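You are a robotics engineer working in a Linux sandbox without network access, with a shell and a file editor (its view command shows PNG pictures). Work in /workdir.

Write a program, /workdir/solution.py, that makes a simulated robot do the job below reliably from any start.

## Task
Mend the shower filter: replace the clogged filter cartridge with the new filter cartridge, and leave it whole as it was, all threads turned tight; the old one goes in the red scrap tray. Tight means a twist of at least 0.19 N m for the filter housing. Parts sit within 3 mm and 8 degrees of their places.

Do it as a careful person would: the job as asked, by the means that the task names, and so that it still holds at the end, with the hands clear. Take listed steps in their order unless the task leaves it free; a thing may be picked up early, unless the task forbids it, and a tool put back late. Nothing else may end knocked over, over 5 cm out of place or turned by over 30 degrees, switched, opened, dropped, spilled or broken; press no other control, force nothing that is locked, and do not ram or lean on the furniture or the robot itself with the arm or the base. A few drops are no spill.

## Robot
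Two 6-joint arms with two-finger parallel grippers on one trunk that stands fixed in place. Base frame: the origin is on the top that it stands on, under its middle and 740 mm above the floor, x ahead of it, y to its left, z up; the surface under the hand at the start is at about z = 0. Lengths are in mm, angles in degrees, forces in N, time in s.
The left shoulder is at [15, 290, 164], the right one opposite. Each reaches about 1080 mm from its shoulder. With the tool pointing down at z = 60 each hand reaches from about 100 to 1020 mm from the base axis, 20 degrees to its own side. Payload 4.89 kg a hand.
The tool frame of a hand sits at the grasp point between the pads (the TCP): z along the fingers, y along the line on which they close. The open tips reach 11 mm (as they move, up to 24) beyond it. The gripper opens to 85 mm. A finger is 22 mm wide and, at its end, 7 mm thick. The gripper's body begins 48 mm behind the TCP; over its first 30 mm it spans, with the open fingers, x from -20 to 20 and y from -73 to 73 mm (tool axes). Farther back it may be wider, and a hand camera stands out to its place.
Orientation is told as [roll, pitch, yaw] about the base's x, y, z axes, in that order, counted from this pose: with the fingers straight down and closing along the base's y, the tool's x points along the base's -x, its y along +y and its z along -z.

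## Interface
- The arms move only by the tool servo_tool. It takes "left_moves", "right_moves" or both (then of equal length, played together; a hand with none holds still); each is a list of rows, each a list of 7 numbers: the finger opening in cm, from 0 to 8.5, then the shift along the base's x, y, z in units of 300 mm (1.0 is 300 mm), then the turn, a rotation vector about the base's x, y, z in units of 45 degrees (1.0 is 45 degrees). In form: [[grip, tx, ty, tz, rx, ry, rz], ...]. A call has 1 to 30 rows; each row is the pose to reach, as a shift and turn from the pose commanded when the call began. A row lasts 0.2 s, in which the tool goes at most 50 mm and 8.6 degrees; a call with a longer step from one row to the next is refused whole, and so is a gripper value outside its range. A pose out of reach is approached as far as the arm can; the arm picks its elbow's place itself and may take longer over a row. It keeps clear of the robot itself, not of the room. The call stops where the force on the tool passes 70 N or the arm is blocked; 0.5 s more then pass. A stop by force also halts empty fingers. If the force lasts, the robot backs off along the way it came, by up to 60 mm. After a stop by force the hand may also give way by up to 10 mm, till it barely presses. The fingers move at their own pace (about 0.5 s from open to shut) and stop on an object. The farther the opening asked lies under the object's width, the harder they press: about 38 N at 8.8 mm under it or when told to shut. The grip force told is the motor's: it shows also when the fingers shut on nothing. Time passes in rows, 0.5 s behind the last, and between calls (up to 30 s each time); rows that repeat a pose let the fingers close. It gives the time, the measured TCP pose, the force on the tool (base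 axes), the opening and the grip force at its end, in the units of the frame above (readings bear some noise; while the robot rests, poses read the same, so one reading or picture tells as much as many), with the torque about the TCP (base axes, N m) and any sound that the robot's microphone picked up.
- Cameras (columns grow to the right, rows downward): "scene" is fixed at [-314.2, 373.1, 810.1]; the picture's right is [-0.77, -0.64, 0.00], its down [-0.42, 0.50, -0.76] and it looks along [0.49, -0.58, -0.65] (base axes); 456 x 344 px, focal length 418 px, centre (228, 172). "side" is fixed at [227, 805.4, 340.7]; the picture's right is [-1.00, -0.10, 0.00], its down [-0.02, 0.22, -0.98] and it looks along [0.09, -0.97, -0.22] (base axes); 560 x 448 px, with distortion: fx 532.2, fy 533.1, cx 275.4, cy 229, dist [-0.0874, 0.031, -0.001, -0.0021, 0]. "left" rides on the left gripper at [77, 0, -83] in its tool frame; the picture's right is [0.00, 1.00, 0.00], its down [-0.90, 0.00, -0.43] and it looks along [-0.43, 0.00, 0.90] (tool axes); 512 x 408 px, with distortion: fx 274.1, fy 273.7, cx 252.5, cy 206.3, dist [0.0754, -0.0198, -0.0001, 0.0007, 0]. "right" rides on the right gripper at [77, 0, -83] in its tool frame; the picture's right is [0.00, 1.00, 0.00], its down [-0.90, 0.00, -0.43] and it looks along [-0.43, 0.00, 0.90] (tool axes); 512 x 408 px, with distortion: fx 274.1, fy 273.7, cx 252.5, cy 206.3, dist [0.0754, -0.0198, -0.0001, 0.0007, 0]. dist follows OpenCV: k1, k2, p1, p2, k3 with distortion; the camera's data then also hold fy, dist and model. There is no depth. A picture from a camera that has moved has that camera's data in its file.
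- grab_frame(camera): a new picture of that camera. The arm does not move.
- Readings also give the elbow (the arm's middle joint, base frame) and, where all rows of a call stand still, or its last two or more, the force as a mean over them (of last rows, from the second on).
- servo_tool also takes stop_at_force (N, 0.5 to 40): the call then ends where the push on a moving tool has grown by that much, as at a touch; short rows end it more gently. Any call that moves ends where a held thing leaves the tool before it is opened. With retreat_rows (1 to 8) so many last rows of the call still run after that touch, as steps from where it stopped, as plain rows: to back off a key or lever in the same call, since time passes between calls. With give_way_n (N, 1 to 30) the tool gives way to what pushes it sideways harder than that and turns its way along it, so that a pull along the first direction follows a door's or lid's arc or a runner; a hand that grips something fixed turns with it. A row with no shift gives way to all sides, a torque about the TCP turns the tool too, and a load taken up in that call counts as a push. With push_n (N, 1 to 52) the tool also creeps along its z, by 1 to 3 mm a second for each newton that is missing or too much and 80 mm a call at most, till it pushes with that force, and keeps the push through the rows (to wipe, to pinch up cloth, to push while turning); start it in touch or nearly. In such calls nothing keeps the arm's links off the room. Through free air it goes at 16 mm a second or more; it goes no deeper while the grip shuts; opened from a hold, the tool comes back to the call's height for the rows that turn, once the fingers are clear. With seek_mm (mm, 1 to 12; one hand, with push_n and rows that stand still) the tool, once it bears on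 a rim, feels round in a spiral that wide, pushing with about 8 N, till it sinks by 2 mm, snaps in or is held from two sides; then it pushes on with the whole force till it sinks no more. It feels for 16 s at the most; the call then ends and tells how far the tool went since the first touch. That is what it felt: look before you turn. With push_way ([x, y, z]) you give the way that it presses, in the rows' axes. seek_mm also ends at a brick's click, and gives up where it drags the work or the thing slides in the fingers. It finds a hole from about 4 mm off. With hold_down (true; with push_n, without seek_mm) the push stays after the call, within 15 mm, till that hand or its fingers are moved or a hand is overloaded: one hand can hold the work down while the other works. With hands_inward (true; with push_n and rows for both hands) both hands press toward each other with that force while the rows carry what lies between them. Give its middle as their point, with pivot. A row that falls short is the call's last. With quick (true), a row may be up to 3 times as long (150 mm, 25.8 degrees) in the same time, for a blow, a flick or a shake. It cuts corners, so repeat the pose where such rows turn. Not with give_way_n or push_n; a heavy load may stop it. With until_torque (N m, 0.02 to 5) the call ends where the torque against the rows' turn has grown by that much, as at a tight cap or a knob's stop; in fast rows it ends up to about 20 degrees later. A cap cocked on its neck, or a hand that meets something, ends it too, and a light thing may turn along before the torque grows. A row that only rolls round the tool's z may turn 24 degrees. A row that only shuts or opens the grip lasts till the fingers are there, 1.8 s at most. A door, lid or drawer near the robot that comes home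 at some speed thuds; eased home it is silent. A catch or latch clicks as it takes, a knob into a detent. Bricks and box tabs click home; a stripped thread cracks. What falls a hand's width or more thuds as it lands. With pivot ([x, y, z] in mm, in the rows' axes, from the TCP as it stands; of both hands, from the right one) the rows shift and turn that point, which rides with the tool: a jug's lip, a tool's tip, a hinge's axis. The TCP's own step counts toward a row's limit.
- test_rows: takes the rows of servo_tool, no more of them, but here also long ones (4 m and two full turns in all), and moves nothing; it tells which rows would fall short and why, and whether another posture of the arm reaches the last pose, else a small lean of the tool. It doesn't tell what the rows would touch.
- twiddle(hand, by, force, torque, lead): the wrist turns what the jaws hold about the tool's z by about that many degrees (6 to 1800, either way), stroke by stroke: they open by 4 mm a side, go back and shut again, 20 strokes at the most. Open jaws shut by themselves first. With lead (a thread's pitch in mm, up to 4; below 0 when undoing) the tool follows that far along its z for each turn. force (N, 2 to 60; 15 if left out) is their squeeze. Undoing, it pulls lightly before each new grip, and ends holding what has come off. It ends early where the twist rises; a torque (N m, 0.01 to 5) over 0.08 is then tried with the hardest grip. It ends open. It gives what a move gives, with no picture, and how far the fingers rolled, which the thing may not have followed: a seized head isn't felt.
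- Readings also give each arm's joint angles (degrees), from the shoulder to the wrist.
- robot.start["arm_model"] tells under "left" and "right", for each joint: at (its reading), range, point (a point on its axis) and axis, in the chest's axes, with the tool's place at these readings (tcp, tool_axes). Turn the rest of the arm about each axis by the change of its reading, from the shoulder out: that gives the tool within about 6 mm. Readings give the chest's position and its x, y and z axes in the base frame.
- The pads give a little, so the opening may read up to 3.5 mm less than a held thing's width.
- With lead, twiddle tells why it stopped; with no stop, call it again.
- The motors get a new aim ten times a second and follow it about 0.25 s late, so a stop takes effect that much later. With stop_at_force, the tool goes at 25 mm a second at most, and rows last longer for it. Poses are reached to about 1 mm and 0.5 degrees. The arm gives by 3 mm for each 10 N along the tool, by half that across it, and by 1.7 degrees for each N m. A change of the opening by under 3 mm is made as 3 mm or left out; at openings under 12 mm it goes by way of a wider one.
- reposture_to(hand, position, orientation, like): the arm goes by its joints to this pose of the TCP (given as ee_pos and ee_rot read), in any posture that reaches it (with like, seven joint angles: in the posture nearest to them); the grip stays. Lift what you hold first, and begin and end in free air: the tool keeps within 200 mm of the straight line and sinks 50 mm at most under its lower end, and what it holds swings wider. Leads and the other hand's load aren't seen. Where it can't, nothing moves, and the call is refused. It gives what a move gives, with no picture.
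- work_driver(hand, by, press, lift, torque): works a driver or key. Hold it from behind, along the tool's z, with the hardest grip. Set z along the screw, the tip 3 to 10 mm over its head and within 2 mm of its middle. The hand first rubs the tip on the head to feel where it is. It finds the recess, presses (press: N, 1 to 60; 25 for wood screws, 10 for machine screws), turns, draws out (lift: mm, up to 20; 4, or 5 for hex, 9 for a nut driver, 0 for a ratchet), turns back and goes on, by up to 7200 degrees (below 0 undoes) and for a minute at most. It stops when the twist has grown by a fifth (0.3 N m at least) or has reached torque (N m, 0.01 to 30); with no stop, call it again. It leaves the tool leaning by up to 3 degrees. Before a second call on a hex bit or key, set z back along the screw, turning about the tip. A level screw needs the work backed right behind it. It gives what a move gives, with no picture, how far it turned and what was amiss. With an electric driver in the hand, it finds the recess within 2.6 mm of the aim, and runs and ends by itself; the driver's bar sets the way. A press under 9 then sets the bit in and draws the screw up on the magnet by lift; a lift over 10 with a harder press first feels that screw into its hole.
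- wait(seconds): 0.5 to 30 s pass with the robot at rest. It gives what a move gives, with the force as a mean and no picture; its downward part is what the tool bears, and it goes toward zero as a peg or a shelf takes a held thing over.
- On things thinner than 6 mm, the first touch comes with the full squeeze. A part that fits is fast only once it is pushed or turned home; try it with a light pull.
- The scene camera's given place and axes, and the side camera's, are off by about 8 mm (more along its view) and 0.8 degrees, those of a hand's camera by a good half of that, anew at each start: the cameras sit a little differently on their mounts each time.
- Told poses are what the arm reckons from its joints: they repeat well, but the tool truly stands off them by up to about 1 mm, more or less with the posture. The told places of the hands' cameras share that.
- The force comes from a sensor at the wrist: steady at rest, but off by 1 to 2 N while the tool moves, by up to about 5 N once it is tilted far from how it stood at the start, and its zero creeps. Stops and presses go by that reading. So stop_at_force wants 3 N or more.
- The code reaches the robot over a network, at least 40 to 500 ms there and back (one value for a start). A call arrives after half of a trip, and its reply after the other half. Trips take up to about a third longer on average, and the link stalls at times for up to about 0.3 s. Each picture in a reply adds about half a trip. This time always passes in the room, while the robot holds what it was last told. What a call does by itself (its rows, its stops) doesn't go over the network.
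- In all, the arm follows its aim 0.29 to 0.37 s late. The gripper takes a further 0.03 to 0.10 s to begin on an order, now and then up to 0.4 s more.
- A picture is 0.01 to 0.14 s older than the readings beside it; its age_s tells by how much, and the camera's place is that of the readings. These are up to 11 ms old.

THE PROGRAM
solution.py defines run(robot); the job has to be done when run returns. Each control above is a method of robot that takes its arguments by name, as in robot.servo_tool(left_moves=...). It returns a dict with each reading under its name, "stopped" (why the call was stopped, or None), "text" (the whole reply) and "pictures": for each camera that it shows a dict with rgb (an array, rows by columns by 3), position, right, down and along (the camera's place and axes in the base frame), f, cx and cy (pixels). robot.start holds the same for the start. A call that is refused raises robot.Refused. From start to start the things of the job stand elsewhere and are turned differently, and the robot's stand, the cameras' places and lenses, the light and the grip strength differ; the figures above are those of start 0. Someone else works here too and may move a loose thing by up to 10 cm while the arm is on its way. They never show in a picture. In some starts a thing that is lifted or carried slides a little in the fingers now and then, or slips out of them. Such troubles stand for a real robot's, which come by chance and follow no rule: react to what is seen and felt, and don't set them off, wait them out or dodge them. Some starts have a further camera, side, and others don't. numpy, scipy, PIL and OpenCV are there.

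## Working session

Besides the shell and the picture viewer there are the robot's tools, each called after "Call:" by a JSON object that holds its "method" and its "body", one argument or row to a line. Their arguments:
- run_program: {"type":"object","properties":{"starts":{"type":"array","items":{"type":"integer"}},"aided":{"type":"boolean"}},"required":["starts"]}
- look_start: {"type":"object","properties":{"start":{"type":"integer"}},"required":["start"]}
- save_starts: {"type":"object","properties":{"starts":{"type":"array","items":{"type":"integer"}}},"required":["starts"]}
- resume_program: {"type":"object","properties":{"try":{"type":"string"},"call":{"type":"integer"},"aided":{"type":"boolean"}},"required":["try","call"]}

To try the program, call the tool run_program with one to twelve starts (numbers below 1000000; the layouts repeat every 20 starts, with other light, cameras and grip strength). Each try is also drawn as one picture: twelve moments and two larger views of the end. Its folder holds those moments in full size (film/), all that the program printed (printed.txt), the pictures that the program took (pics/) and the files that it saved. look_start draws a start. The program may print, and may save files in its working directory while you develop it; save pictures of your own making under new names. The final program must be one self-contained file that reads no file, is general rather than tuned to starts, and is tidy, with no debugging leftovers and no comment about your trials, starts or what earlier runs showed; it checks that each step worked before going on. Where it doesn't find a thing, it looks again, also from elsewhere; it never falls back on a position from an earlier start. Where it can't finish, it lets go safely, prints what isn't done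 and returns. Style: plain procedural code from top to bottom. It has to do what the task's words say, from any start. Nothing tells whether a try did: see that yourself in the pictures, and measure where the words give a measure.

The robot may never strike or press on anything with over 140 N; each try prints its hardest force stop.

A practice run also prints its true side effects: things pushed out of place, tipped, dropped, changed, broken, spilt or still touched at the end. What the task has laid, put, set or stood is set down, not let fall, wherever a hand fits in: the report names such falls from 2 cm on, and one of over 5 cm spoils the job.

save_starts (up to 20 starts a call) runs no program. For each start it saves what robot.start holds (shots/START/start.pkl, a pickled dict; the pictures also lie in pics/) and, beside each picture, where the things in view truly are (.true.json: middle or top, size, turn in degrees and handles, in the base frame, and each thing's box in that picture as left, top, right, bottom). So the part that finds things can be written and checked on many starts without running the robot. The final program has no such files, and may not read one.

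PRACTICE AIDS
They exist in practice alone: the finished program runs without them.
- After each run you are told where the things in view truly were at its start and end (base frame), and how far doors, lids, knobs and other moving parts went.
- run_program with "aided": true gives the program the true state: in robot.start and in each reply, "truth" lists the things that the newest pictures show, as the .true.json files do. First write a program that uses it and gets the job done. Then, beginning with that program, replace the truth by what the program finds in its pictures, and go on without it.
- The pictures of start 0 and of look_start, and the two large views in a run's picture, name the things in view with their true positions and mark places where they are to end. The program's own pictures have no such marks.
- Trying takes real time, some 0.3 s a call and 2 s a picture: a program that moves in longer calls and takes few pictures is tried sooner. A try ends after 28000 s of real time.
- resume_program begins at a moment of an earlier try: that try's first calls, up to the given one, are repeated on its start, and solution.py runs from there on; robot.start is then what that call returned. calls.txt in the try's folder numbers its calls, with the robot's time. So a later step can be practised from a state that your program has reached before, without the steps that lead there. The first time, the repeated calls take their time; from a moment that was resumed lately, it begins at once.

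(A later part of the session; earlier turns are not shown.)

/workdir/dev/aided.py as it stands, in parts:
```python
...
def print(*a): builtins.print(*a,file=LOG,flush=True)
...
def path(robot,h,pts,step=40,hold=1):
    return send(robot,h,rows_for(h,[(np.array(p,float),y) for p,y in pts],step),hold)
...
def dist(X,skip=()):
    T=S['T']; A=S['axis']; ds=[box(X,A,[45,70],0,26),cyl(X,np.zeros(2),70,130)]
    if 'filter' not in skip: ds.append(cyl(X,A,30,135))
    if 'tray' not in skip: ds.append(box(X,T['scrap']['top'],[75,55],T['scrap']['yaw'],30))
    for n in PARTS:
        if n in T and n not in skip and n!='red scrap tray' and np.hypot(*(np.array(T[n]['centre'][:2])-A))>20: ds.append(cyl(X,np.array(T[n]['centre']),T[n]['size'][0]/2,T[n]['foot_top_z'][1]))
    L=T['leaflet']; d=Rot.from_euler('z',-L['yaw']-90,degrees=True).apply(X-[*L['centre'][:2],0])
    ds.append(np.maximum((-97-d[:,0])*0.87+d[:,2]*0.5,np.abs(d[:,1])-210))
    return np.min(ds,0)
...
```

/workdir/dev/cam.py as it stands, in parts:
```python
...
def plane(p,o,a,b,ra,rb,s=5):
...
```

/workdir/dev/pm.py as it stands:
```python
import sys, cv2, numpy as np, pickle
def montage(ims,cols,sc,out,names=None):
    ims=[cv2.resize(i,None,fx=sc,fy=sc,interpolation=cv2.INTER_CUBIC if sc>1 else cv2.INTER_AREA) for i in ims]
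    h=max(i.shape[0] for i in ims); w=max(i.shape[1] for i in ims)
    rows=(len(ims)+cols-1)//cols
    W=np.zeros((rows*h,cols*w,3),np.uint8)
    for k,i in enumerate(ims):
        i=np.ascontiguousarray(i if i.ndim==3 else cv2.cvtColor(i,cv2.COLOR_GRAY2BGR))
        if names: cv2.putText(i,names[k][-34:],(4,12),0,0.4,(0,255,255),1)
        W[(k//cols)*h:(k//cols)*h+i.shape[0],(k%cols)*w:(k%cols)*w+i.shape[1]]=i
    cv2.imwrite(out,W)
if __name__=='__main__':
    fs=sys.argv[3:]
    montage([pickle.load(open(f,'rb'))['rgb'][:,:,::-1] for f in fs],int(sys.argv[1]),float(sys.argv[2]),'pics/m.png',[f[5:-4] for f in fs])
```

View /workdir/pics/m1.png

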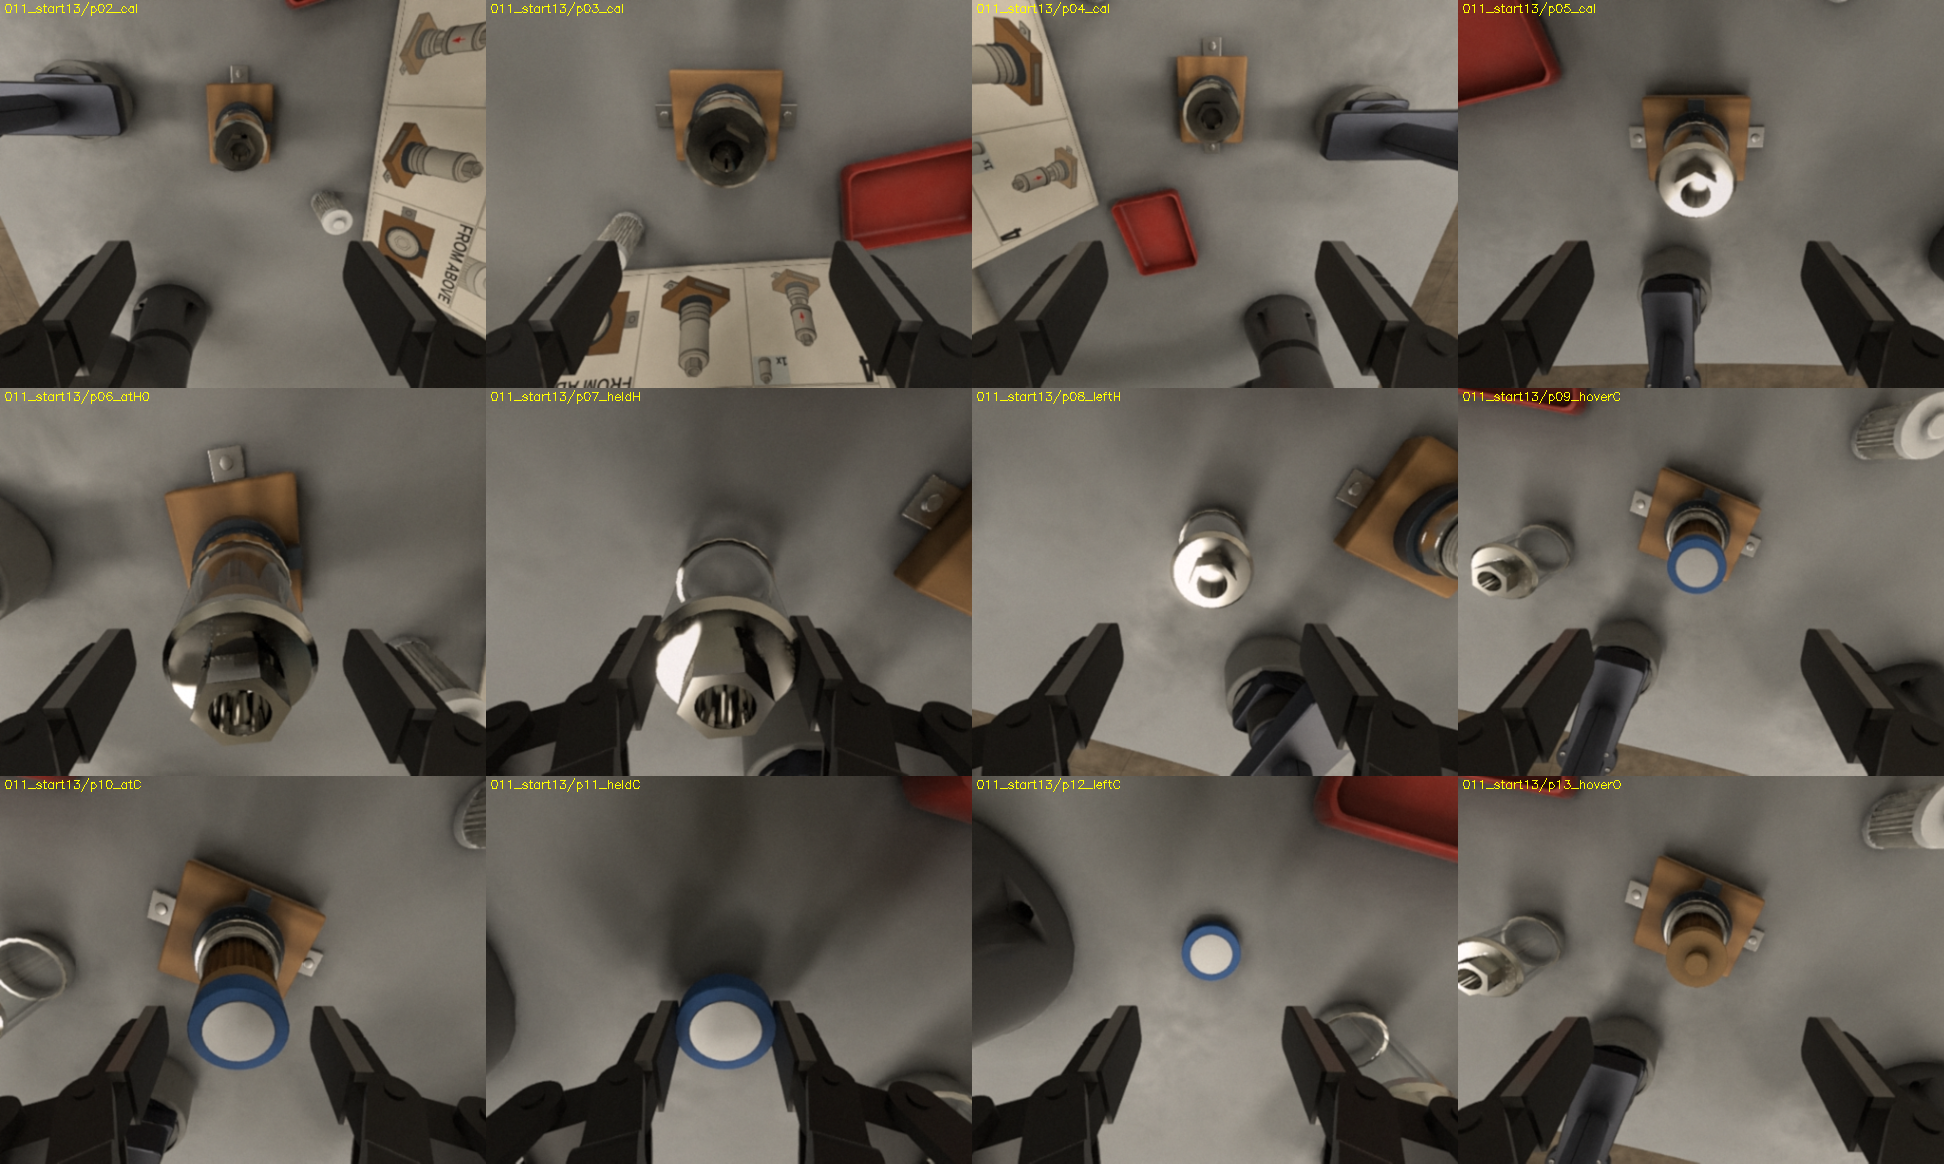

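View /workdir/pics/m2.png

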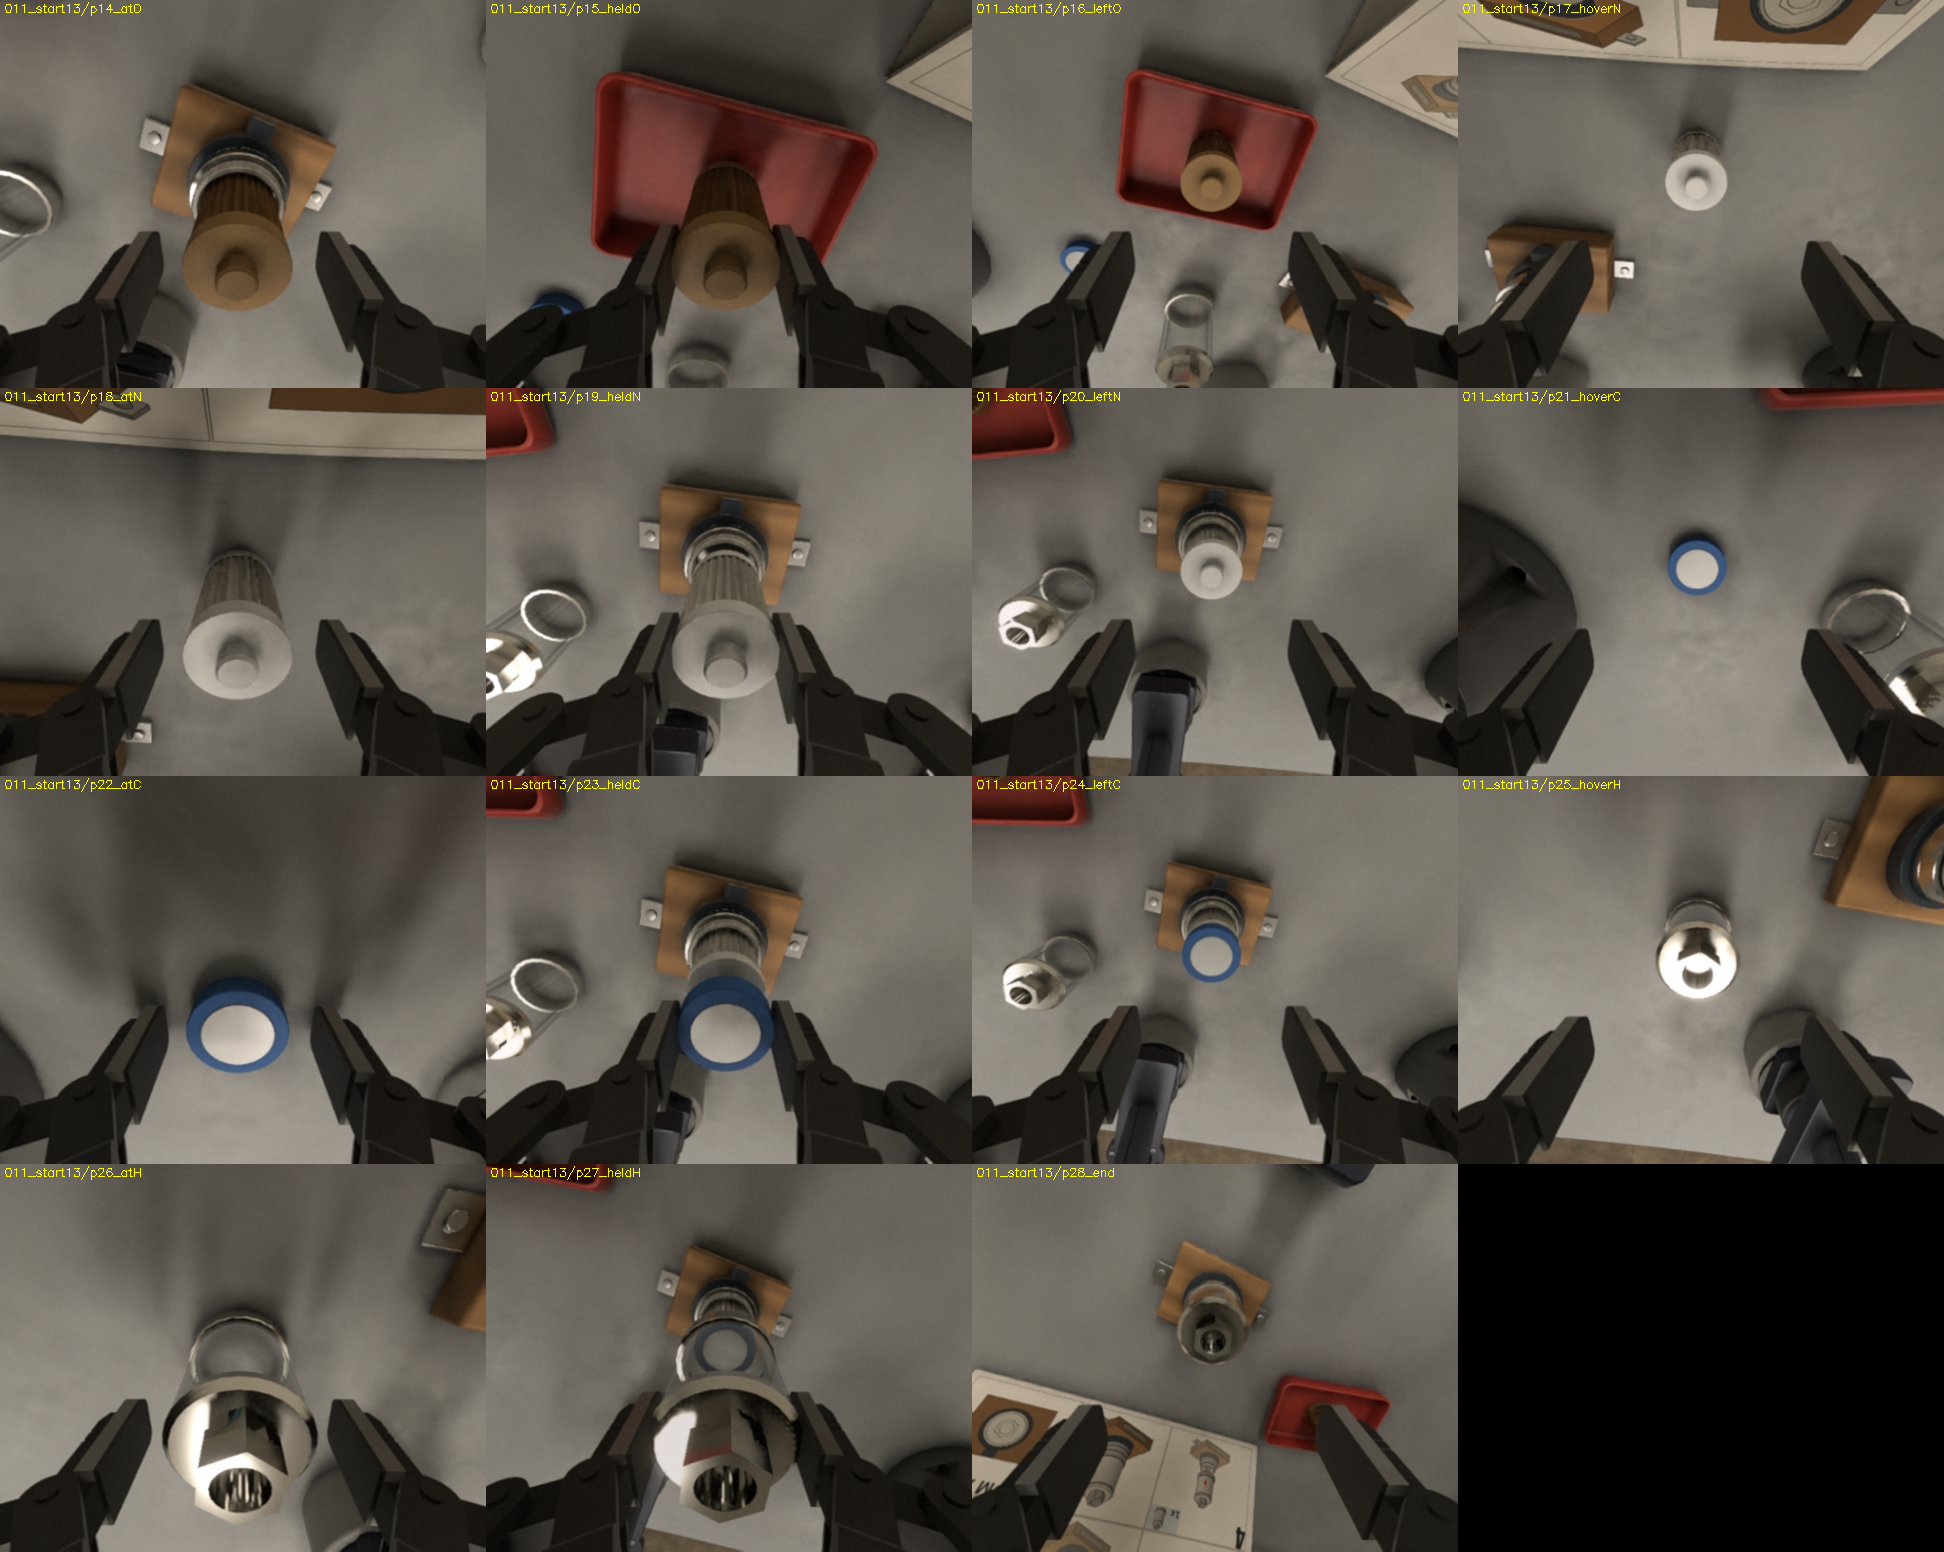

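```bash
cd /workdir && cat > dev/data.py <<'EOF'
import glob, pickle, numpy as np
RUNS=sorted(glob.glob('runs/010_*')+glob.glob('runs/011_*'),key=lambda s:int(s.split('start')[1]))
NAMES={'H':'filter housing','C':'strainer cap','O':'clogged filter cartridge','N':'new filter cartridge'}
def load(run,tags=None):
    out=[]
    for f in sorted(glob.glob(run+'/p[0-9]*.pkl')):
        if tags is None or f.split('_')[-1][:-4] in tags:
            p=pickle.load(open(f,'rb')); p['file']=f; out.append(p)
    return out
EOF
python3 - <<'EOF'
import sys; sys.path.insert(0,'dev')
from data import *; import cam, pm
ims=[]
for r in RUNS[:12]:
    p=load(r,['cal'])[1]
    A=p['truth'][NAMES['H']]['centre']
    ims.append(cam.plane(p,[A[0],A[1],24],[0,1,0],[1,0,0],(-80,80),(-60,60),3))
pm.montage(ims,4,1,'pics/m.png')
p=load(RUNS[0],['cal'])[1]
print({k:(v if k not in('rgb','truth') else None) for k,v in p.items()})
for r in RUNS:
    p=load(r,['survey'])[0]
    from scipy.spatial.transform import Rotation as Rot
    R=Rot.from_euler('xyz',p['rot'],degrees=True).as_matrix()@np.diag([-1,1,-1.])
    print(r[-7:],np.round(R.T@(p['position']-p['tcp']),1),np.round(R.T@p['along'],3),np.round(R.T@p['right'],3),round(p['f'],1),p['rgb'].shape,np.round(p['dist'],3),np.median(p['rgb'][:240].reshape(-1,3),0))
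EOF
```

```text
{'position': array([252.9, -80.5, 313.3]), 'right': array([ 7.0e-04,  1.0e+00, -1.6e-03]), 'down': array([0.903 , 0.    , 0.4296]), 'along': array([ 0.4296, -0.0018, -0.903 ]), 'f': 274.1, 'cx': 252.5, 'cy': 206.3, 'fy': 273.7, 'dist': array([ 0.0754, -0.0198, -0.0001,  0.0007,  0.    ]), 'model': 'radial', 'age_s': 0.044, 'rgb': None, 'truth': None, 'hand': 'right', 'tcp': array([329.8, -80. , 230.2]), 'rot': [0.0, 0.2, -0.1], 'opening': 85.1, 'tag': 'cal', 'file': 'runs/010_start1/p03_cal.pkl'}
_start1 [ 76.5  -0.5 -82.9] [-0.43   0.001  0.903] [ 0.002  1.    -0.001] 274.1 (408, 512, 3) [ 0.075 -0.02  -0.     0.001  0.   ] [157. 143. 126.]
_start2 [ 76.8  -0.7 -82.9] [-0.43  -0.001  0.903] [0.002 1.    0.001] 274.1 (408, 512, 3) [ 0.075 -0.02  -0.     0.001  0.   ] [104. 110. 114.]
_start3 [ 77.1  -0.1 -82.8] [-0.429  0.001  0.903] [-0.     1.    -0.001] 274.1 (408, 512, 3) [ 0.075 -0.02  -0.     0.001  0.   ] [108. 105. 102.]
_start4 [ 77.1   0.1 -82.7] [-0.43  -0.     0.903] [0.    1.    0.001] 274.1 (408, 512, 3) [ 0.075 -0.02  -0.     0.001  0.   ] [141. 137. 131.]
_start5 [ 77.   -0.5 -82.6] [-0.428  0.     0.904] [-0.001  1.    -0.   ] 274.1 (408, 512, 3) [ 0.075 -0.02  -0.     0.001  0.   ] [129. 124. 121.]
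_start6 [ 77.3  -0.2 -82.6] [-0.429  0.     0.903] [-0.     1.    -0.001] 274.1 (408, 512, 3) [ 0.075 -0.02  -0.     0.001  0.   ] [116. 115. 112.]
_start7 [ 76.5   0.4 -82.4] [-0.432 -0.002  0.902] [-0.001  1.     0.001] 274.1 (408, 512, 3) [ 0.075 -0.02  -0.     0.001  0.   ] [118. 113. 110.]
_start8 [ 76.5   0.1 -82.6] [-0.429 -0.002  0.903] [0.    1.    0.003] 274.1 (408, 512, 3) [ 0.075 -0.02  -0.     0.001  0.   ] [137. 138. 132.]
start10 [ 76.8   0.7 -82.8] [-0.431 -0.     0.902] [-0.001  1.    -0.   ] 274.1 (408, 512, 3) [ 0.075 -0.02  -0.     0.001  0.   ] [106. 102.  97.]
start11 [ 77.3  -0.2 -82.9] [-0.429 -0.001  0.903] [0.002 1.    0.002] 274.1 (408, 512, 3) [ 0.075 -0.02  -0.     0.001  0.   ] [142. 140. 135.]
start12 [ 76.7  -0.8 -83. ] [-0.43   0.001  0.903] [ 0.001  1.    -0.001] 274.1 (408, 512, 3) [ 0.075 -0.02  -0.     0.001  0.   ] [119. 117. 113.]
start13 [ 77.1   0.5 -82.8] [-0.428  0.002  0.904] [ 0.001  1.    -0.002] 274.1 (408, 512, 3) [ 0.075 -0.02  -0.     0.001  0.   ] [105.  99.  91.]
start14 [ 75.5   0.2 -80.2] [-0.428  0.002  0.904] [ 0.003  1.    -0.001] 274.1 (408, 512, 3) [ 0.075 -0.02  -0.     0.001  0.   ] [115. 115. 108.]
start15 [ 77.1   0.2 -83.1] [-0.429  0.     0.903] [-0.001  1.    -0.   ] 274.1 (408, 512, 3) [ 0.075 -0.02  -0.     0.001  0.   ] [116. 109. 103.]
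start16 [ 76.1   0.1 -82.6] [-0.429 -0.     0.903] [0.001 1.    0.   ] 274.1 (408, 512, 3) [ 0.075 -0.02  -0.     0.001  0.   ] [167. 161. 159.]
start17 [ 77.1  -0.1 -82.8] [-0.427  0.001  0.904] [ 0.001  1.    -0.   ] 274.1 (408, 512, 3) [ 0.075 -0.02  -0.     0.001  0.   ] [156. 149. 146.]
start18 [ 76.3  -0.6 -82.3] [-0.429 -0.     0.904] [0. 1. 0.] 274.1 (408, 512, 3) [ 0.075 -0.02  -0.     0.001  0.   ] [160. 156. 148.]
start19 [ 77.   -0.8 -82.6] [-0.431  0.001  0.902] [ 0.     1.    -0.001] 274.1 (408, 512, 3) [ 0.075 -0.02  -0.     0.001  0.   ] [164. 163. 161.]
```

View /workdir/pics/m.png

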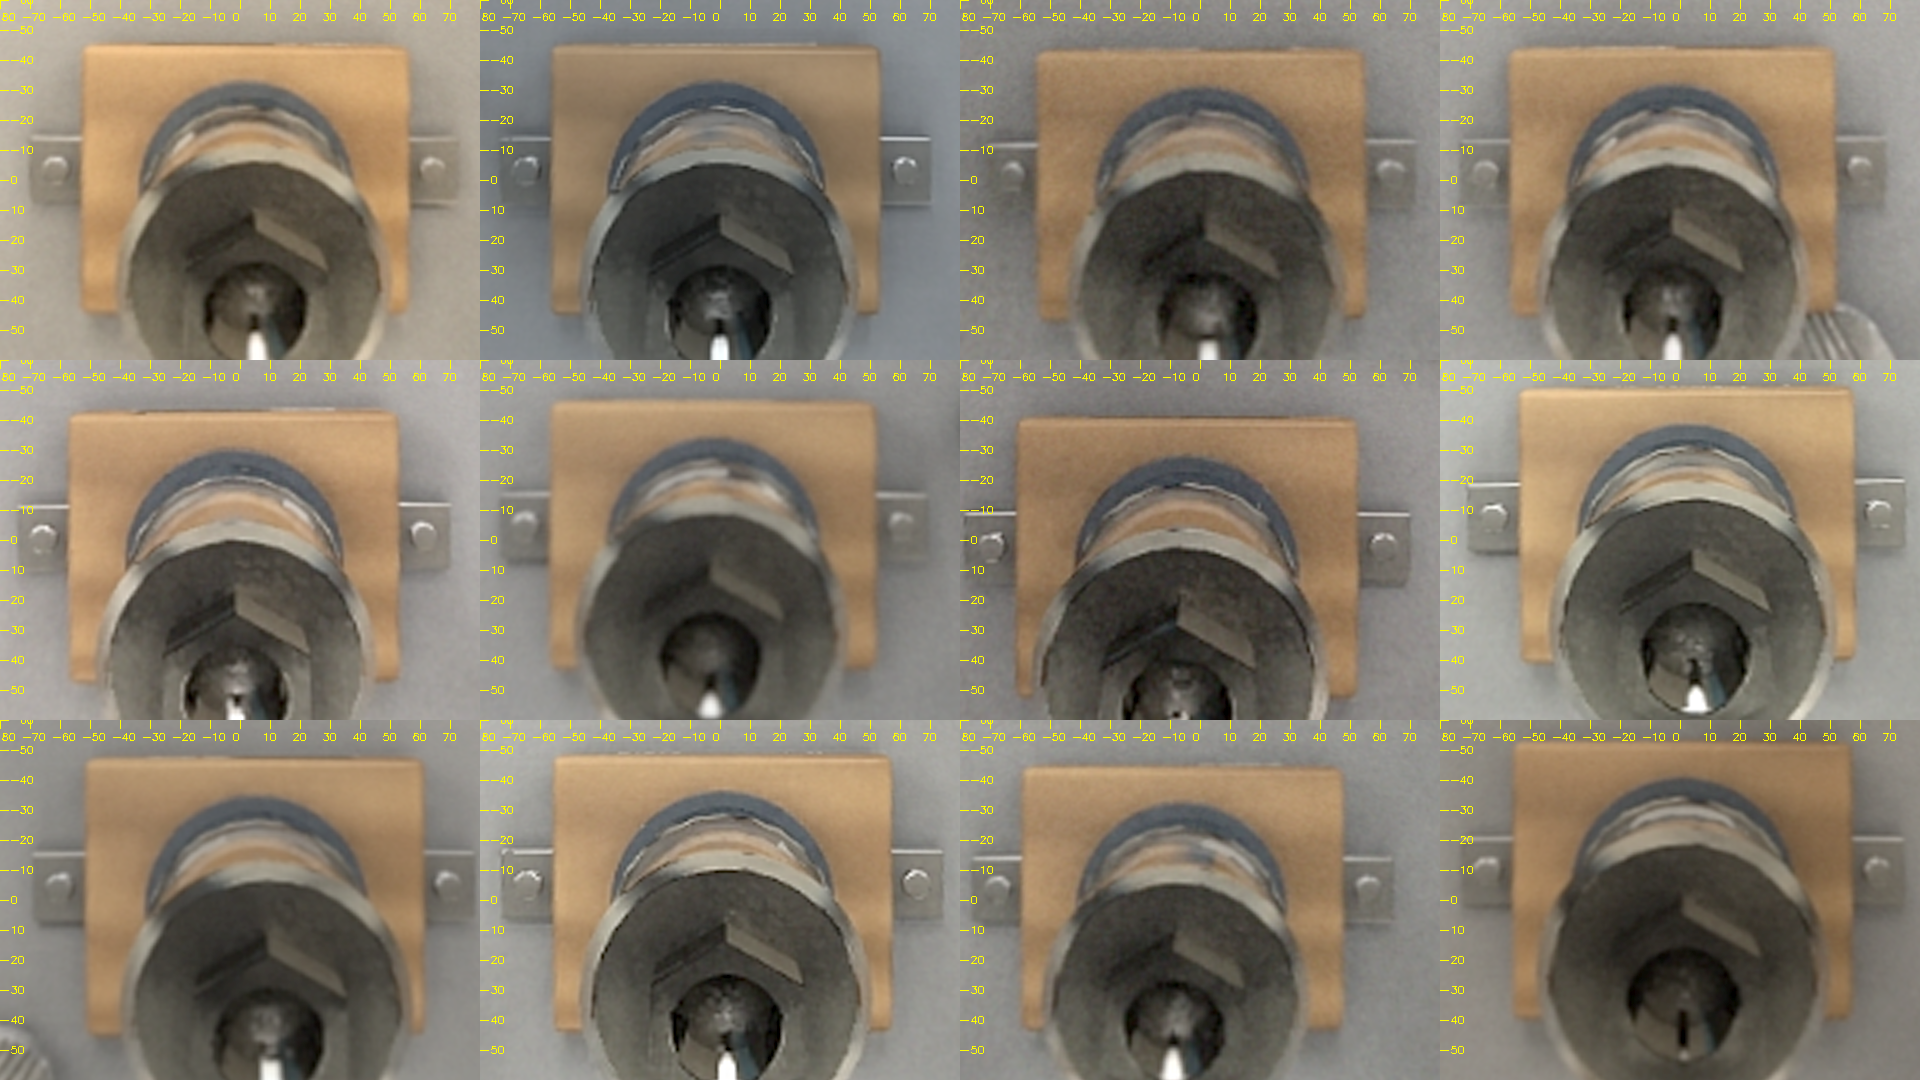

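```bash
cd /workdir && cat > dev/geo.py <<'EOF'
import sys; sys.path.insert(0,'dev')
import numpy as np, cv2
from scipy.optimize import least_squares
from scipy.spatial.transform import Rotation as Rot
from data import *
def prep(p,grey):
    img=p['rgb'].astype(np.float32)/grey
    p['img']=cv2.GaussianBlur(img,(0,0),0.7); 
    p['orange']=(p['img'][...,0]-p['img'][...,2])[...,None]
    p['axes']=np.array([p['right'],p['down'],p['along']]).T
    return p
def cam(p,c):
    return p['position']+p['axes']@c[:3], p['axes']@Rot.from_rotvec(c[3:6],degrees=True).as_matrix()
def project(p,X,c):
    o,R=cam(p,c); Y=(X-o)@R
    x,y=Y[...,0]/Y[...,2],Y[...,1]/Y[...,2]
    k1,k2,p1,p2,k3=p['dist']; r2=x*x+y*y; k=1+r2*(k1+r2*(k2+r2*k3))
    u=x*k+2*p1*x*y+p2*(r2+2*x*x); v=y*k+p1*(r2+2*y*y)+2*p2*x*y
    s=1+(c[6]/100 if len(c)>6 else 0)
    return np.stack([p['cx']+s*p['f']*u,p['cy']+s*p['fy']*v],-1)
def sample(img,uv):
    uv=uv.astype(np.float32)
    o=cv2.remap(img,uv[...,0],uv[...,1],cv2.INTER_LINEAR,borderMode=cv2.BORDER_REPLICATE)
    return o if o.ndim==3 else o[...,None]
def edges(img,uv,n,reach,sign=None):
    s=np.arange(-reach-1,reach+1.01,0.5)
    prof=sample(img,uv[:,None]+s[:,None]*n[:,None])
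    d=(prof[:,4:]-prof[:,:-4])/2; s=s[2:-2]
    g=np.linalg.norm(d,axis=2) if sign is None else np.maximum(sign*d[...,0],0)
    i=np.clip(np.argmax(g*(1-0.3*(s/reach)**2),1),1,len(s)-2); k=np.arange(len(uv))
    a,b,c=g[k,i-1],g[k,i],g[k,i+1]
    good=(b>=a)&(b>=c)&(uv>3).all(1)&(uv<[508,404]).all(1)
    return s[i]+0.25*(a-c)/np.minimum(a-2*b+c,-1e-6)*good,b*good
def box(q,eye):
    x,y,yaw,a,b,h=q; R=Rot.from_euler('z',yaw,degrees=True).as_matrix()
    e=(eye-[x,y,0])@R; t=np.linspace(-0.92,0.92,24); P=[];T=[]
    for ax,sg in((0,1),(0,-1),(1,1),(1,-1)):
        half=(a,b); z=0 if sg*e[ax]>half[ax] else h
        pts=np.zeros((len(t),3)); pts[:,ax]=sg*half[ax]; pts[:,1-ax]=t*half[1-ax]; pts[:,2]=z
        n=np.zeros(3); n[ax]=sg
        P.append(pts); T.append(np.tile(np.cross([0,0,1],n),(len(t),1)))
    return np.concatenate(P)@R.T+[x,y,0],np.concatenate(T)@R.T
def hidden(P,eye,A,cyls):
    out=np.zeros(len(P),bool)
    for r,z in cyls:
        Q=P+(eye-P)*((z-P[:,2])/(eye[2]-P[:,2]))[:,None]
        out|=np.linalg.norm(Q[:,:2]-A,axis=1)<r
    return out
def normals(p,P,T,c):
    uv=project(p,P,c); t=project(p,P+T*0.1,c)-uv; t/=np.linalg.norm(t,axis=-1,keepdims=True)
    return uv,np.stack([-t[...,1],t[...,0]],-1)
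def calib(ps,A,free,dims=(45,55,24),verbose=False):
    x=np.r_[np.zeros(7),A,0,dims]; x0=x.copy()
    sig=np.r_[5,5,5,.6,.6,.6,1e-3,50,50,10,1e-3,1e-3,1e-3]
    for k,v in free.items(): sig[k]=v
    for reach in (12,8,4,2.5,2.5):
        obs=[]
        for p in ps:
            eye=cam(p,x[:7])[0]; P,T=box(x[7:],eye); uv,n=normals(p,P,T,x[:7])
            s,g=edges(p['orange'],uv,n,reach,-1)
            w=(g>0.04)&~hidden(P,eye,x[7:9],[(33,z) for z in range(30,150,10)])
            obs.append((p,eye,uv+s[:,None]*n,n,w))
        def res(x):
            return np.concatenate([(((project(p,box(x[7:],eye)[0],x[:7])-e)*n).sum(1))[w] for p,eye,e,n,w in obs]+[(x-x0)/sig])
        r=least_squares(res,x,loss='soft_l1',f_scale=0.3,x_scale=sig); x=r.x
    return x,np.median(np.abs(r.fun[:-13])),len(r.fun)-13
if __name__=='__main__':
    np.set_printoptions(precision=2,suppress=True,linewidth=200)
    for r in RUNS:
        ps=load(r,['survey','cal','atH0','end']); grey=np.median(ps[0]['rgb'][:240].reshape(-1,3),0).astype(np.float32)
        ps=[prep(p,grey) for p in ps]; A=np.array(ps[0]['truth'][NAMES['H']]['centre'][:2])
        x,e,n=calib(ps,A,{10:5,11:5,12:5})
        print(r[-7:],x[:7],x[7:9]-A,x[9:],round(e,2),n)
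EOF
python3 dev/geo.py
```

```text
_start1 [-3.91 -4.78 13.84  0.2   0.38 -0.2   0.  ] [ 0.24 -0.69] [ 0.02 44.88 54.92  7.51] 0.1 370
_start2 [-2.4  -9.05 17.45 -0.02  0.53  0.02  0.  ] [-0.7  -1.25] [-0.01 44.97 54.88  3.55] 0.11 344
_start3 [-3.67 -8.94 14.49  0.13  0.43  0.3   0.  ] [-0.84 -0.62] [ 0.16 44.96 54.81  6.44] 0.14 333
_start4 [ 0.01 -3.1   5.89  0.16  0.42  0.24 -0.  ] [-0.19 -0.05] [ 0.45 44.8  54.9  13.78] 0.12 361
_start5 [ -0.53 -13.01  18.83  -0.18   0.21   0.46   0.  ] [-0.8  -0.89] [-0.11 44.98 54.88  2.34] 0.1 353
_start6 [ 0.59 -4.11 10.33 -0.02  0.29  0.25  0.  ] [-0.29  0.05] [-0.26 45.25 54.95  9.58] 0.11 355
_start7 [ 3.44 -8.81 14.89  0.38  0.33 -0.47 -0.  ] [0.62 0.25] [ 0.5  44.86 54.83 17.  ] 0.1 387
_start8 [-2.81 -3.65 22.5  -0.16 -0.19  0.31  0.  ] [ 0.74 -1.23] [ 0.1  44.73 54.6   8.77] 0.1 357
start10 [-4.59 -9.33 23.05 -0.19  0.    0.09  0.  ] [-0.5   0.28] [ 0.11 44.63 54.55  9.12] 0.14 356
start11 [-0.91 -6.74 24.8   0.12 -0.18 -0.05  0.  ] [-0.43 -1.23] [ 0.1  44.48 54.49  8.86] 0.11 341
start12 [ 2.99 -4.94  4.03 -0.34  0.42  0.23  0.  ] [-0.35 -0.63] [-0.13 44.85 54.78 12.06] 0.1 366
start13 [-0.06  0.07 19.27  0.24  0.06  0.2   0.  ] [-0.67  1.26] [-0.26 45.16 55.06 13.74] 0.11 341
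start14 [-2.22 -1.32 -5.32 -0.23 -0.25  0.22  0.  ] [-0.86  0.11] [ 0.26 44.64 54.59 15.63] 0.11 367
start15 [ 1.52 -5.81 11.91 -0.56  0.09  0.15  0.  ] [-0.41  0.65] [ 0.07 45.23 55.17  5.24] 0.11 303
start16 [ 0.73 -2.92 24.38 -0.2  -0.11 -0.08 -0.  ] [0.49 0.33] [-0.2  44.87 54.94  5.69] 0.11 359
start17 [ -5.74 -10.18  16.42   0.21   0.53  -0.21  -0.  ] [-1.77  0.47] [-0.08 45.23 55.11  3.68] 0.11 341
start18 [-3.46 -9.7  21.52 -0.28 -0.05 -0.54  0.  ] [-0.16 -0.68] [ 0.07 45.25 55.03  4.21] 0.11 349
start19 [ 1.37 -2.14 17.3  -0.09  0.05  0.32 -0.  ] [-0.24 -0.82] [ 0.06 44.66 54.62 14.36] 0.1 370
```

```bash
cd /workdir && cat > dev/geo2.py <<'EOF'
from geo import *
ph=np.linspace(0,2*np.pi,48,endpoint=False)
def ring(c,r,z): return np.c_[c[0]+r*np.cos(ph),c[1]+r*np.sin(ph),0*ph+z],np.c_[-np.sin(ph),np.cos(ph),0*ph]
def top(q,eye):
    x,y,yaw,h=q; R=Rot.from_euler('z',yaw,degrees=True).as_matrix()
    e=(eye-[x,y,0])@R; t=np.linspace(-0.92,0.92,24); P=[];T=[];W=[]
    for ax,sg in((0,1),(0,-1),(1,1),(1,-1)):
        half=(45,55)
        pts=np.zeros((len(t),3)); pts[:,ax]=sg*half[ax]; pts[:,1-ax]=t*half[1-ax]; pts[:,2]=h
        n=np.zeros(3); n[ax]=sg
        P.append(pts); T.append(np.tile(np.cross([0,0,1],n),(len(t),1))); W.append(np.full(len(t),sg*e[ax]<half[ax]))
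    return np.concatenate(P)@R.T+[x,y,0],np.concatenate(T)@R.T,np.concatenate(W)
np.set_printoptions(precision=2,suppress=True,linewidth=200)
out={}
for r in RUNS:
    al=load(r); grey=np.median(al[0]['rgb'][:240].reshape(-1,3),0).astype(np.float32)
    al=[prep(p,grey) for p in al]; A=np.array(al[0]['truth'][NAMES['H']]['centre'][:2])
    ps=[p for p in al if p['tag'] in('survey','cal','atH0','end')]
    x=np.r_[np.zeros(7),A,0,24, 14.5,21]; x0=x.copy()
    sig=np.r_[6,6,9,.6,.6,.6,1e-3,50,50,10,1e-3,3,3]
    cs=[p for p in al if p['tag'] in('hoverC','atC','leftC') and p['truth'][NAMES['C']]['tilt']==0]
    for it,reach in enumerate((12,8,4,2.5,4,3,2.5)):
        obs=[];ob2=[]
        if it==4: sig[10]=5; sig[6]=float(sys.argv[1])
        for p in ps:
            eye=cam(p,x[:7])[0]; P,T,W=top(x[7:11],eye); uv,n=normals(p,P,T,x[:7])
            s,g=edges(p['orange'],uv,n,reach,-1)
            w=W&(g>0.04)&~hidden(P,eye,x[7:9],[(33,z) for z in range(30,150,10)])
            obs.append((p,eye,uv+s[:,None]*n,n,w))
        if it>=4:
          for p in cs:
            t=p['truth'][NAMES['C']]; c=np.array(t['centre'][:2]); z=t['foot_top_z'][1]
            if np.hypot(*(c-p['tcp'][:2]))>5: continue
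            if np.hypot(*(c-A))<3: c=c-A+x[7:9]
            P,T=ring(c,x[11],z); uv,n=normals(p,P,T,x[:7]); s,g=edges(p['img'],uv,n,reach+2)
            ob2.append((p,c,z,uv+s[:,None]*n,n,g>0.04))
        def res(x):
            d=x[13:].reshape(-1,2)
            return np.concatenate([(((project(p,top(x[7:11],eye)[0],x[:7])-e)*n).sum(1))[w] for p,eye,e,n,w in obs]+
              [((project(p,ring(c+d[i],x[11],z)[0],x[:7])-e)*n).sum(1)[w] for i,(p,c,z,e,n,w) in enumerate(ob2)]+[(x[:13]-x0)/sig*0.3,x[13:]/3])
        q=least_squares(res,np.r_[x,np.zeros(2*len(ob2))],loss='soft_l1',f_scale=0.3); x=q.x[:13]
        if it==3: xb=x.copy()
    out[r]=x
    print(r[-7:],x[:7],x[7:9]-A,x[9:12],round(np.median(np.abs(q.fun)),2),'\n     ',xb[:6],q.x[13:])
pickle.dump(out,open('dev/cal.pkl','wb'))
EOF
python3 dev/geo2.py 0.001
```

```text
_start1 [-4.11  1.24 -1.24  0.06  0.43 -0.28  0.  ] [ 0.26 -0.75] [ 0.14 23.32 14.71] 0.06 
      [-4.11  1.49 -1.82  0.06  0.43 -0.29] [-0.35 -0.1  -0.09 -0.13  0.14 -0.71  0.19 -0.72 -0.06 -0.64 -0.86  0.16]
_start2 [-2.43  0.55  0.3   0.14  0.51  0.14 -0.  ] [-0.9  -1.15] [-0.09 22.43 14.67] 0.07 
      [-2.49  0.97 -1.17  0.11  0.51  0.17] [-0.09  0.5   0.01  0.9  -0.87 -0.07 -0.66 -0.03 -0.75  0.48  0.56  0.83]
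_start3 [-3.58 -0.77 -0.23  0.28  0.4   0.34  0.  ] [-0.91 -0.53] [ 0.25 22.26 14.67] 0.1 
      [-3.64 -0.37 -1.9   0.23  0.4   0.41] [ 0.07  0.68  0.31  0.57 -1.2  -0.49 -1.16 -0.4  -0.96 -0.1   0.16  0.16]
_start4 [ 0.06  0.77 -3.    0.11  0.38  0.37 -0.  ] [-0.31 -0.03] [ 0.38 22.8  14.71] 0.08 
      [-0.03  0.6  -4.28  0.    0.4   0.35] [ 0.26  0.02  0.23  0.04 -0.27  0.3  -0.07  0.38 -0.15  0.17  0.57 -0.42]
_start5 [-0.19 -4.04  0.3  -0.12  0.16  0.39 -0.  ] [-0.65 -0.93] [-0.04 22.42 14.64] 0.08 
      [-0.16 -3.57 -1.19 -0.15  0.16  0.39] [ 0.43  0.35  0.4   0.41 -0.69 -0.69 -0.92 -0.92 -0.53 -0.58  0.38  0.15]
_start6 [ 0.83  2.79 -1.45  0.14  0.28  0.15 -0.  ] [-0.34  0.05] [-0.16 23.16 14.78] 0.08 
      [ 0.8   3.04 -2.22  0.13  0.3   0.09] [-0.23 -0.3  -0.39 -0.54 -0.3  -0.19 -0.44 -0.37 -0.46 -0.04  0.23  0.18]
_start7 [ 3.54 -6.96  8.54  0.23  0.29 -0.35 -0.  ] [0.56 0.27] [ 0.37 22.91 14.67] 0.08 
      [ 3.54 -7.69  7.19  0.05  0.31 -0.45] [ 0.04 -0.21  0.16 -0.31  0.58 -0.47  0.72 -0.27  0.67 -0.55  0.21 -0.39]
_start8 [-3.14  2.3   7.94 -0.25 -0.17  0.43 -0.  ] [ 0.54 -1.15] [ 0.05 22.65 14.65] 0.08 
      [-3.19  2.49  6.66 -0.31 -0.16  0.44] [ 0.04  0.16  0.05  0.45  0.55 -0.77  0.47 -0.65  1.04 -0.45 -0.22  0.32]
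start10 [-4.48 -3.13  8.5  -0.26 -0.07  0.27  0.  ] [-0.72  0.33] [-0.06 22.87 14.74] 0.12 
      [-4.54 -2.96  7.42 -0.3  -0.06  0.29] [ 0.43 -0.08  1.06 -0.18 -0.38  0.23 -0.61  0.33 -0.01 -0.02 -0.24  0.12 -0.15 -0.16]
start11 [-1.52 -1.32  9.56 -0.1  -0.08  0.   -0.  ] [-0.64 -1.16] [ 0.09 22.47 14.6 ] 0.08 
      [-1.61 -1.01  8.   -0.16 -0.07  0.03] [ 0.63  0.52  1.15  0.54  0.3  -1.03  0.5  -1.36  0.62 -1.01  0.95 -0.07]
start12 [ 2.89 -0.34 -7.21 -0.41  0.46  0.15 -0.  ] [-0.37 -0.68] [-0.05 23.15 14.77] 0.08 
      [ 2.77 -0.57 -8.17 -0.51  0.49  0.12] [ 0.7  -0.06  0.96  0.    0.27 -0.46  0.39 -0.99  0.13 -0.54  0.24 -0.42]
start13 [-0.01  4.37 11.56  0.31  0.02  0.33  0.  ] [-0.71  1.3 ] [-0.4  22.97 14.72] 0.08 
      [-0.07  4.81 10.63  0.31  0.04  0.29] [ 0.6   0.02  0.49  0.01 -1.06  1.33 -0.95  1.75 -1.22  1.45 -0.18  0.13]
start14 [ -2.7    1.13 -13.62  -0.37  -0.2    0.32  -0.  ] [-1.13  0.11] [ 0.2  22.21 14.6 ] 0.08 
      [ -2.81   1.64 -15.38  -0.42  -0.19   0.38] [ 0.5   0.55  1.08  0.53 -1.04  0.8  -1.13  0.73 -0.9   1.02  0.99  0.71]
start15 [ 1.82  3.31 -2.6  -0.29  0.06  0.05 -0.  ] [-0.5   0.59] [ 0.13 23.04 14.67] 0.07 
      [ 1.94  4.43 -3.26 -0.18  0.05  0.  ] [-0.21 -0.69 -0.37 -0.99 -0.51 -0.62]
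start16 [ 1.02  4.55  8.35 -0.21 -0.13 -0.24 -0.  ] [0.61 0.26] [-0.01 22.96 14.69] 0.07 
      [ 1.04  4.92  7.43 -0.22 -0.12 -0.26] [ 0.1  -0.01  0.36 -0.03  0.68 -0.24  0.72 -0.31  0.66 -0.44  0.71  0.06]
start17 [-5.88 -1.63  0.51  0.32  0.57 -0.27 -0.  ] [-1.78  0.52] [-0.01 22.46 14.66] 0.08 
      [-5.93 -1.56 -1.17  0.22  0.56 -0.2 ] [ 0.82  0.15  1.19 -0.12 -1.37  0.78 -1.5   0.62 -0.87  0.41  1.46 -0.31]
start18 [-3.3  -1.17  5.27 -0.16 -0.09 -0.45 -0.  ] [-0.16 -0.64] [-0.   22.9  14.78] 0.08 
      [-3.35 -0.65  4.3  -0.16 -0.08 -0.45] [ 0.32  0.19  0.07  0.54 -0.22 -0.12 -0.28 -0.25 -0.15 -0.1   0.6   0.07]
start19 [ 1.13  0.76  7.64 -0.26  0.11  0.26 -0.  ] [-0.18 -0.86] [ 0.13 22.68 14.65] 0.08 
      [ 0.97  0.65  6.14 -0.38  0.13  0.31] [ 0.85  0.05  0.95  0.05  1.03  0.24  0.98 -0.23  1.24 -0.38  1.02  0.39]
```

```bash
cd /workdir && cat > dev/ov.py <<'EOF'
from geo import *
import pm
CAL=pickle.load(open('dev/cal.pkl','rb'))
ph=np.linspace(0,2*np.pi,72,endpoint=False)
def ring(c,r,z): return np.c_[c[0]+r*np.cos(ph),c[1]+r*np.sin(ph),0*ph+z]
R={'H':[(29,0),(29,8),(27.5,73),(27.5,81),(10,96)],'N':[(21,0),(21,72),(8,80),(21,66)],'O':[(21,0),(21,72),(8,80),(21,66)],'C':[(21,0),(21,13),(14.7,13)]}
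ims=[]
for r in (RUNS[3],RUNS[11]):
  for tag in ('atH','hoverH','atN','atO','atC'):
    p=prep(load(r,[tag])[-1],1); k=tag[-1]; t=p['truth'][NAMES[k]]; c=CAL[r][:7]
    im=cv2.resize(p['rgb'][:,:,::-1],None,fx=3,fy=3,interpolation=cv2.INTER_CUBIC)
    for rr,z in R[k]:
        for u in project(p,ring(t['centre'],rr,t['foot_top_z'][0]+z),c): cv2.circle(im,tuple(np.round(u*3+1).astype(int)),1,(0,255,0),-1)
    u=(project(p,np.array([*t['centre'][:2],t['foot_top_z'][1]-35 if k!='C' else 5]),c)*3).astype(int)
    ims.append(np.pad(im,((400,400),(400,400),(0,0)))[u[1]+400-300:u[1]+400+480,u[0]+400-260:u[0]+400+260])
pm.montage(ims,5,0.77,'pics/m.png')
EOF
python3 dev/ov.py
```

```text
(no output)
```

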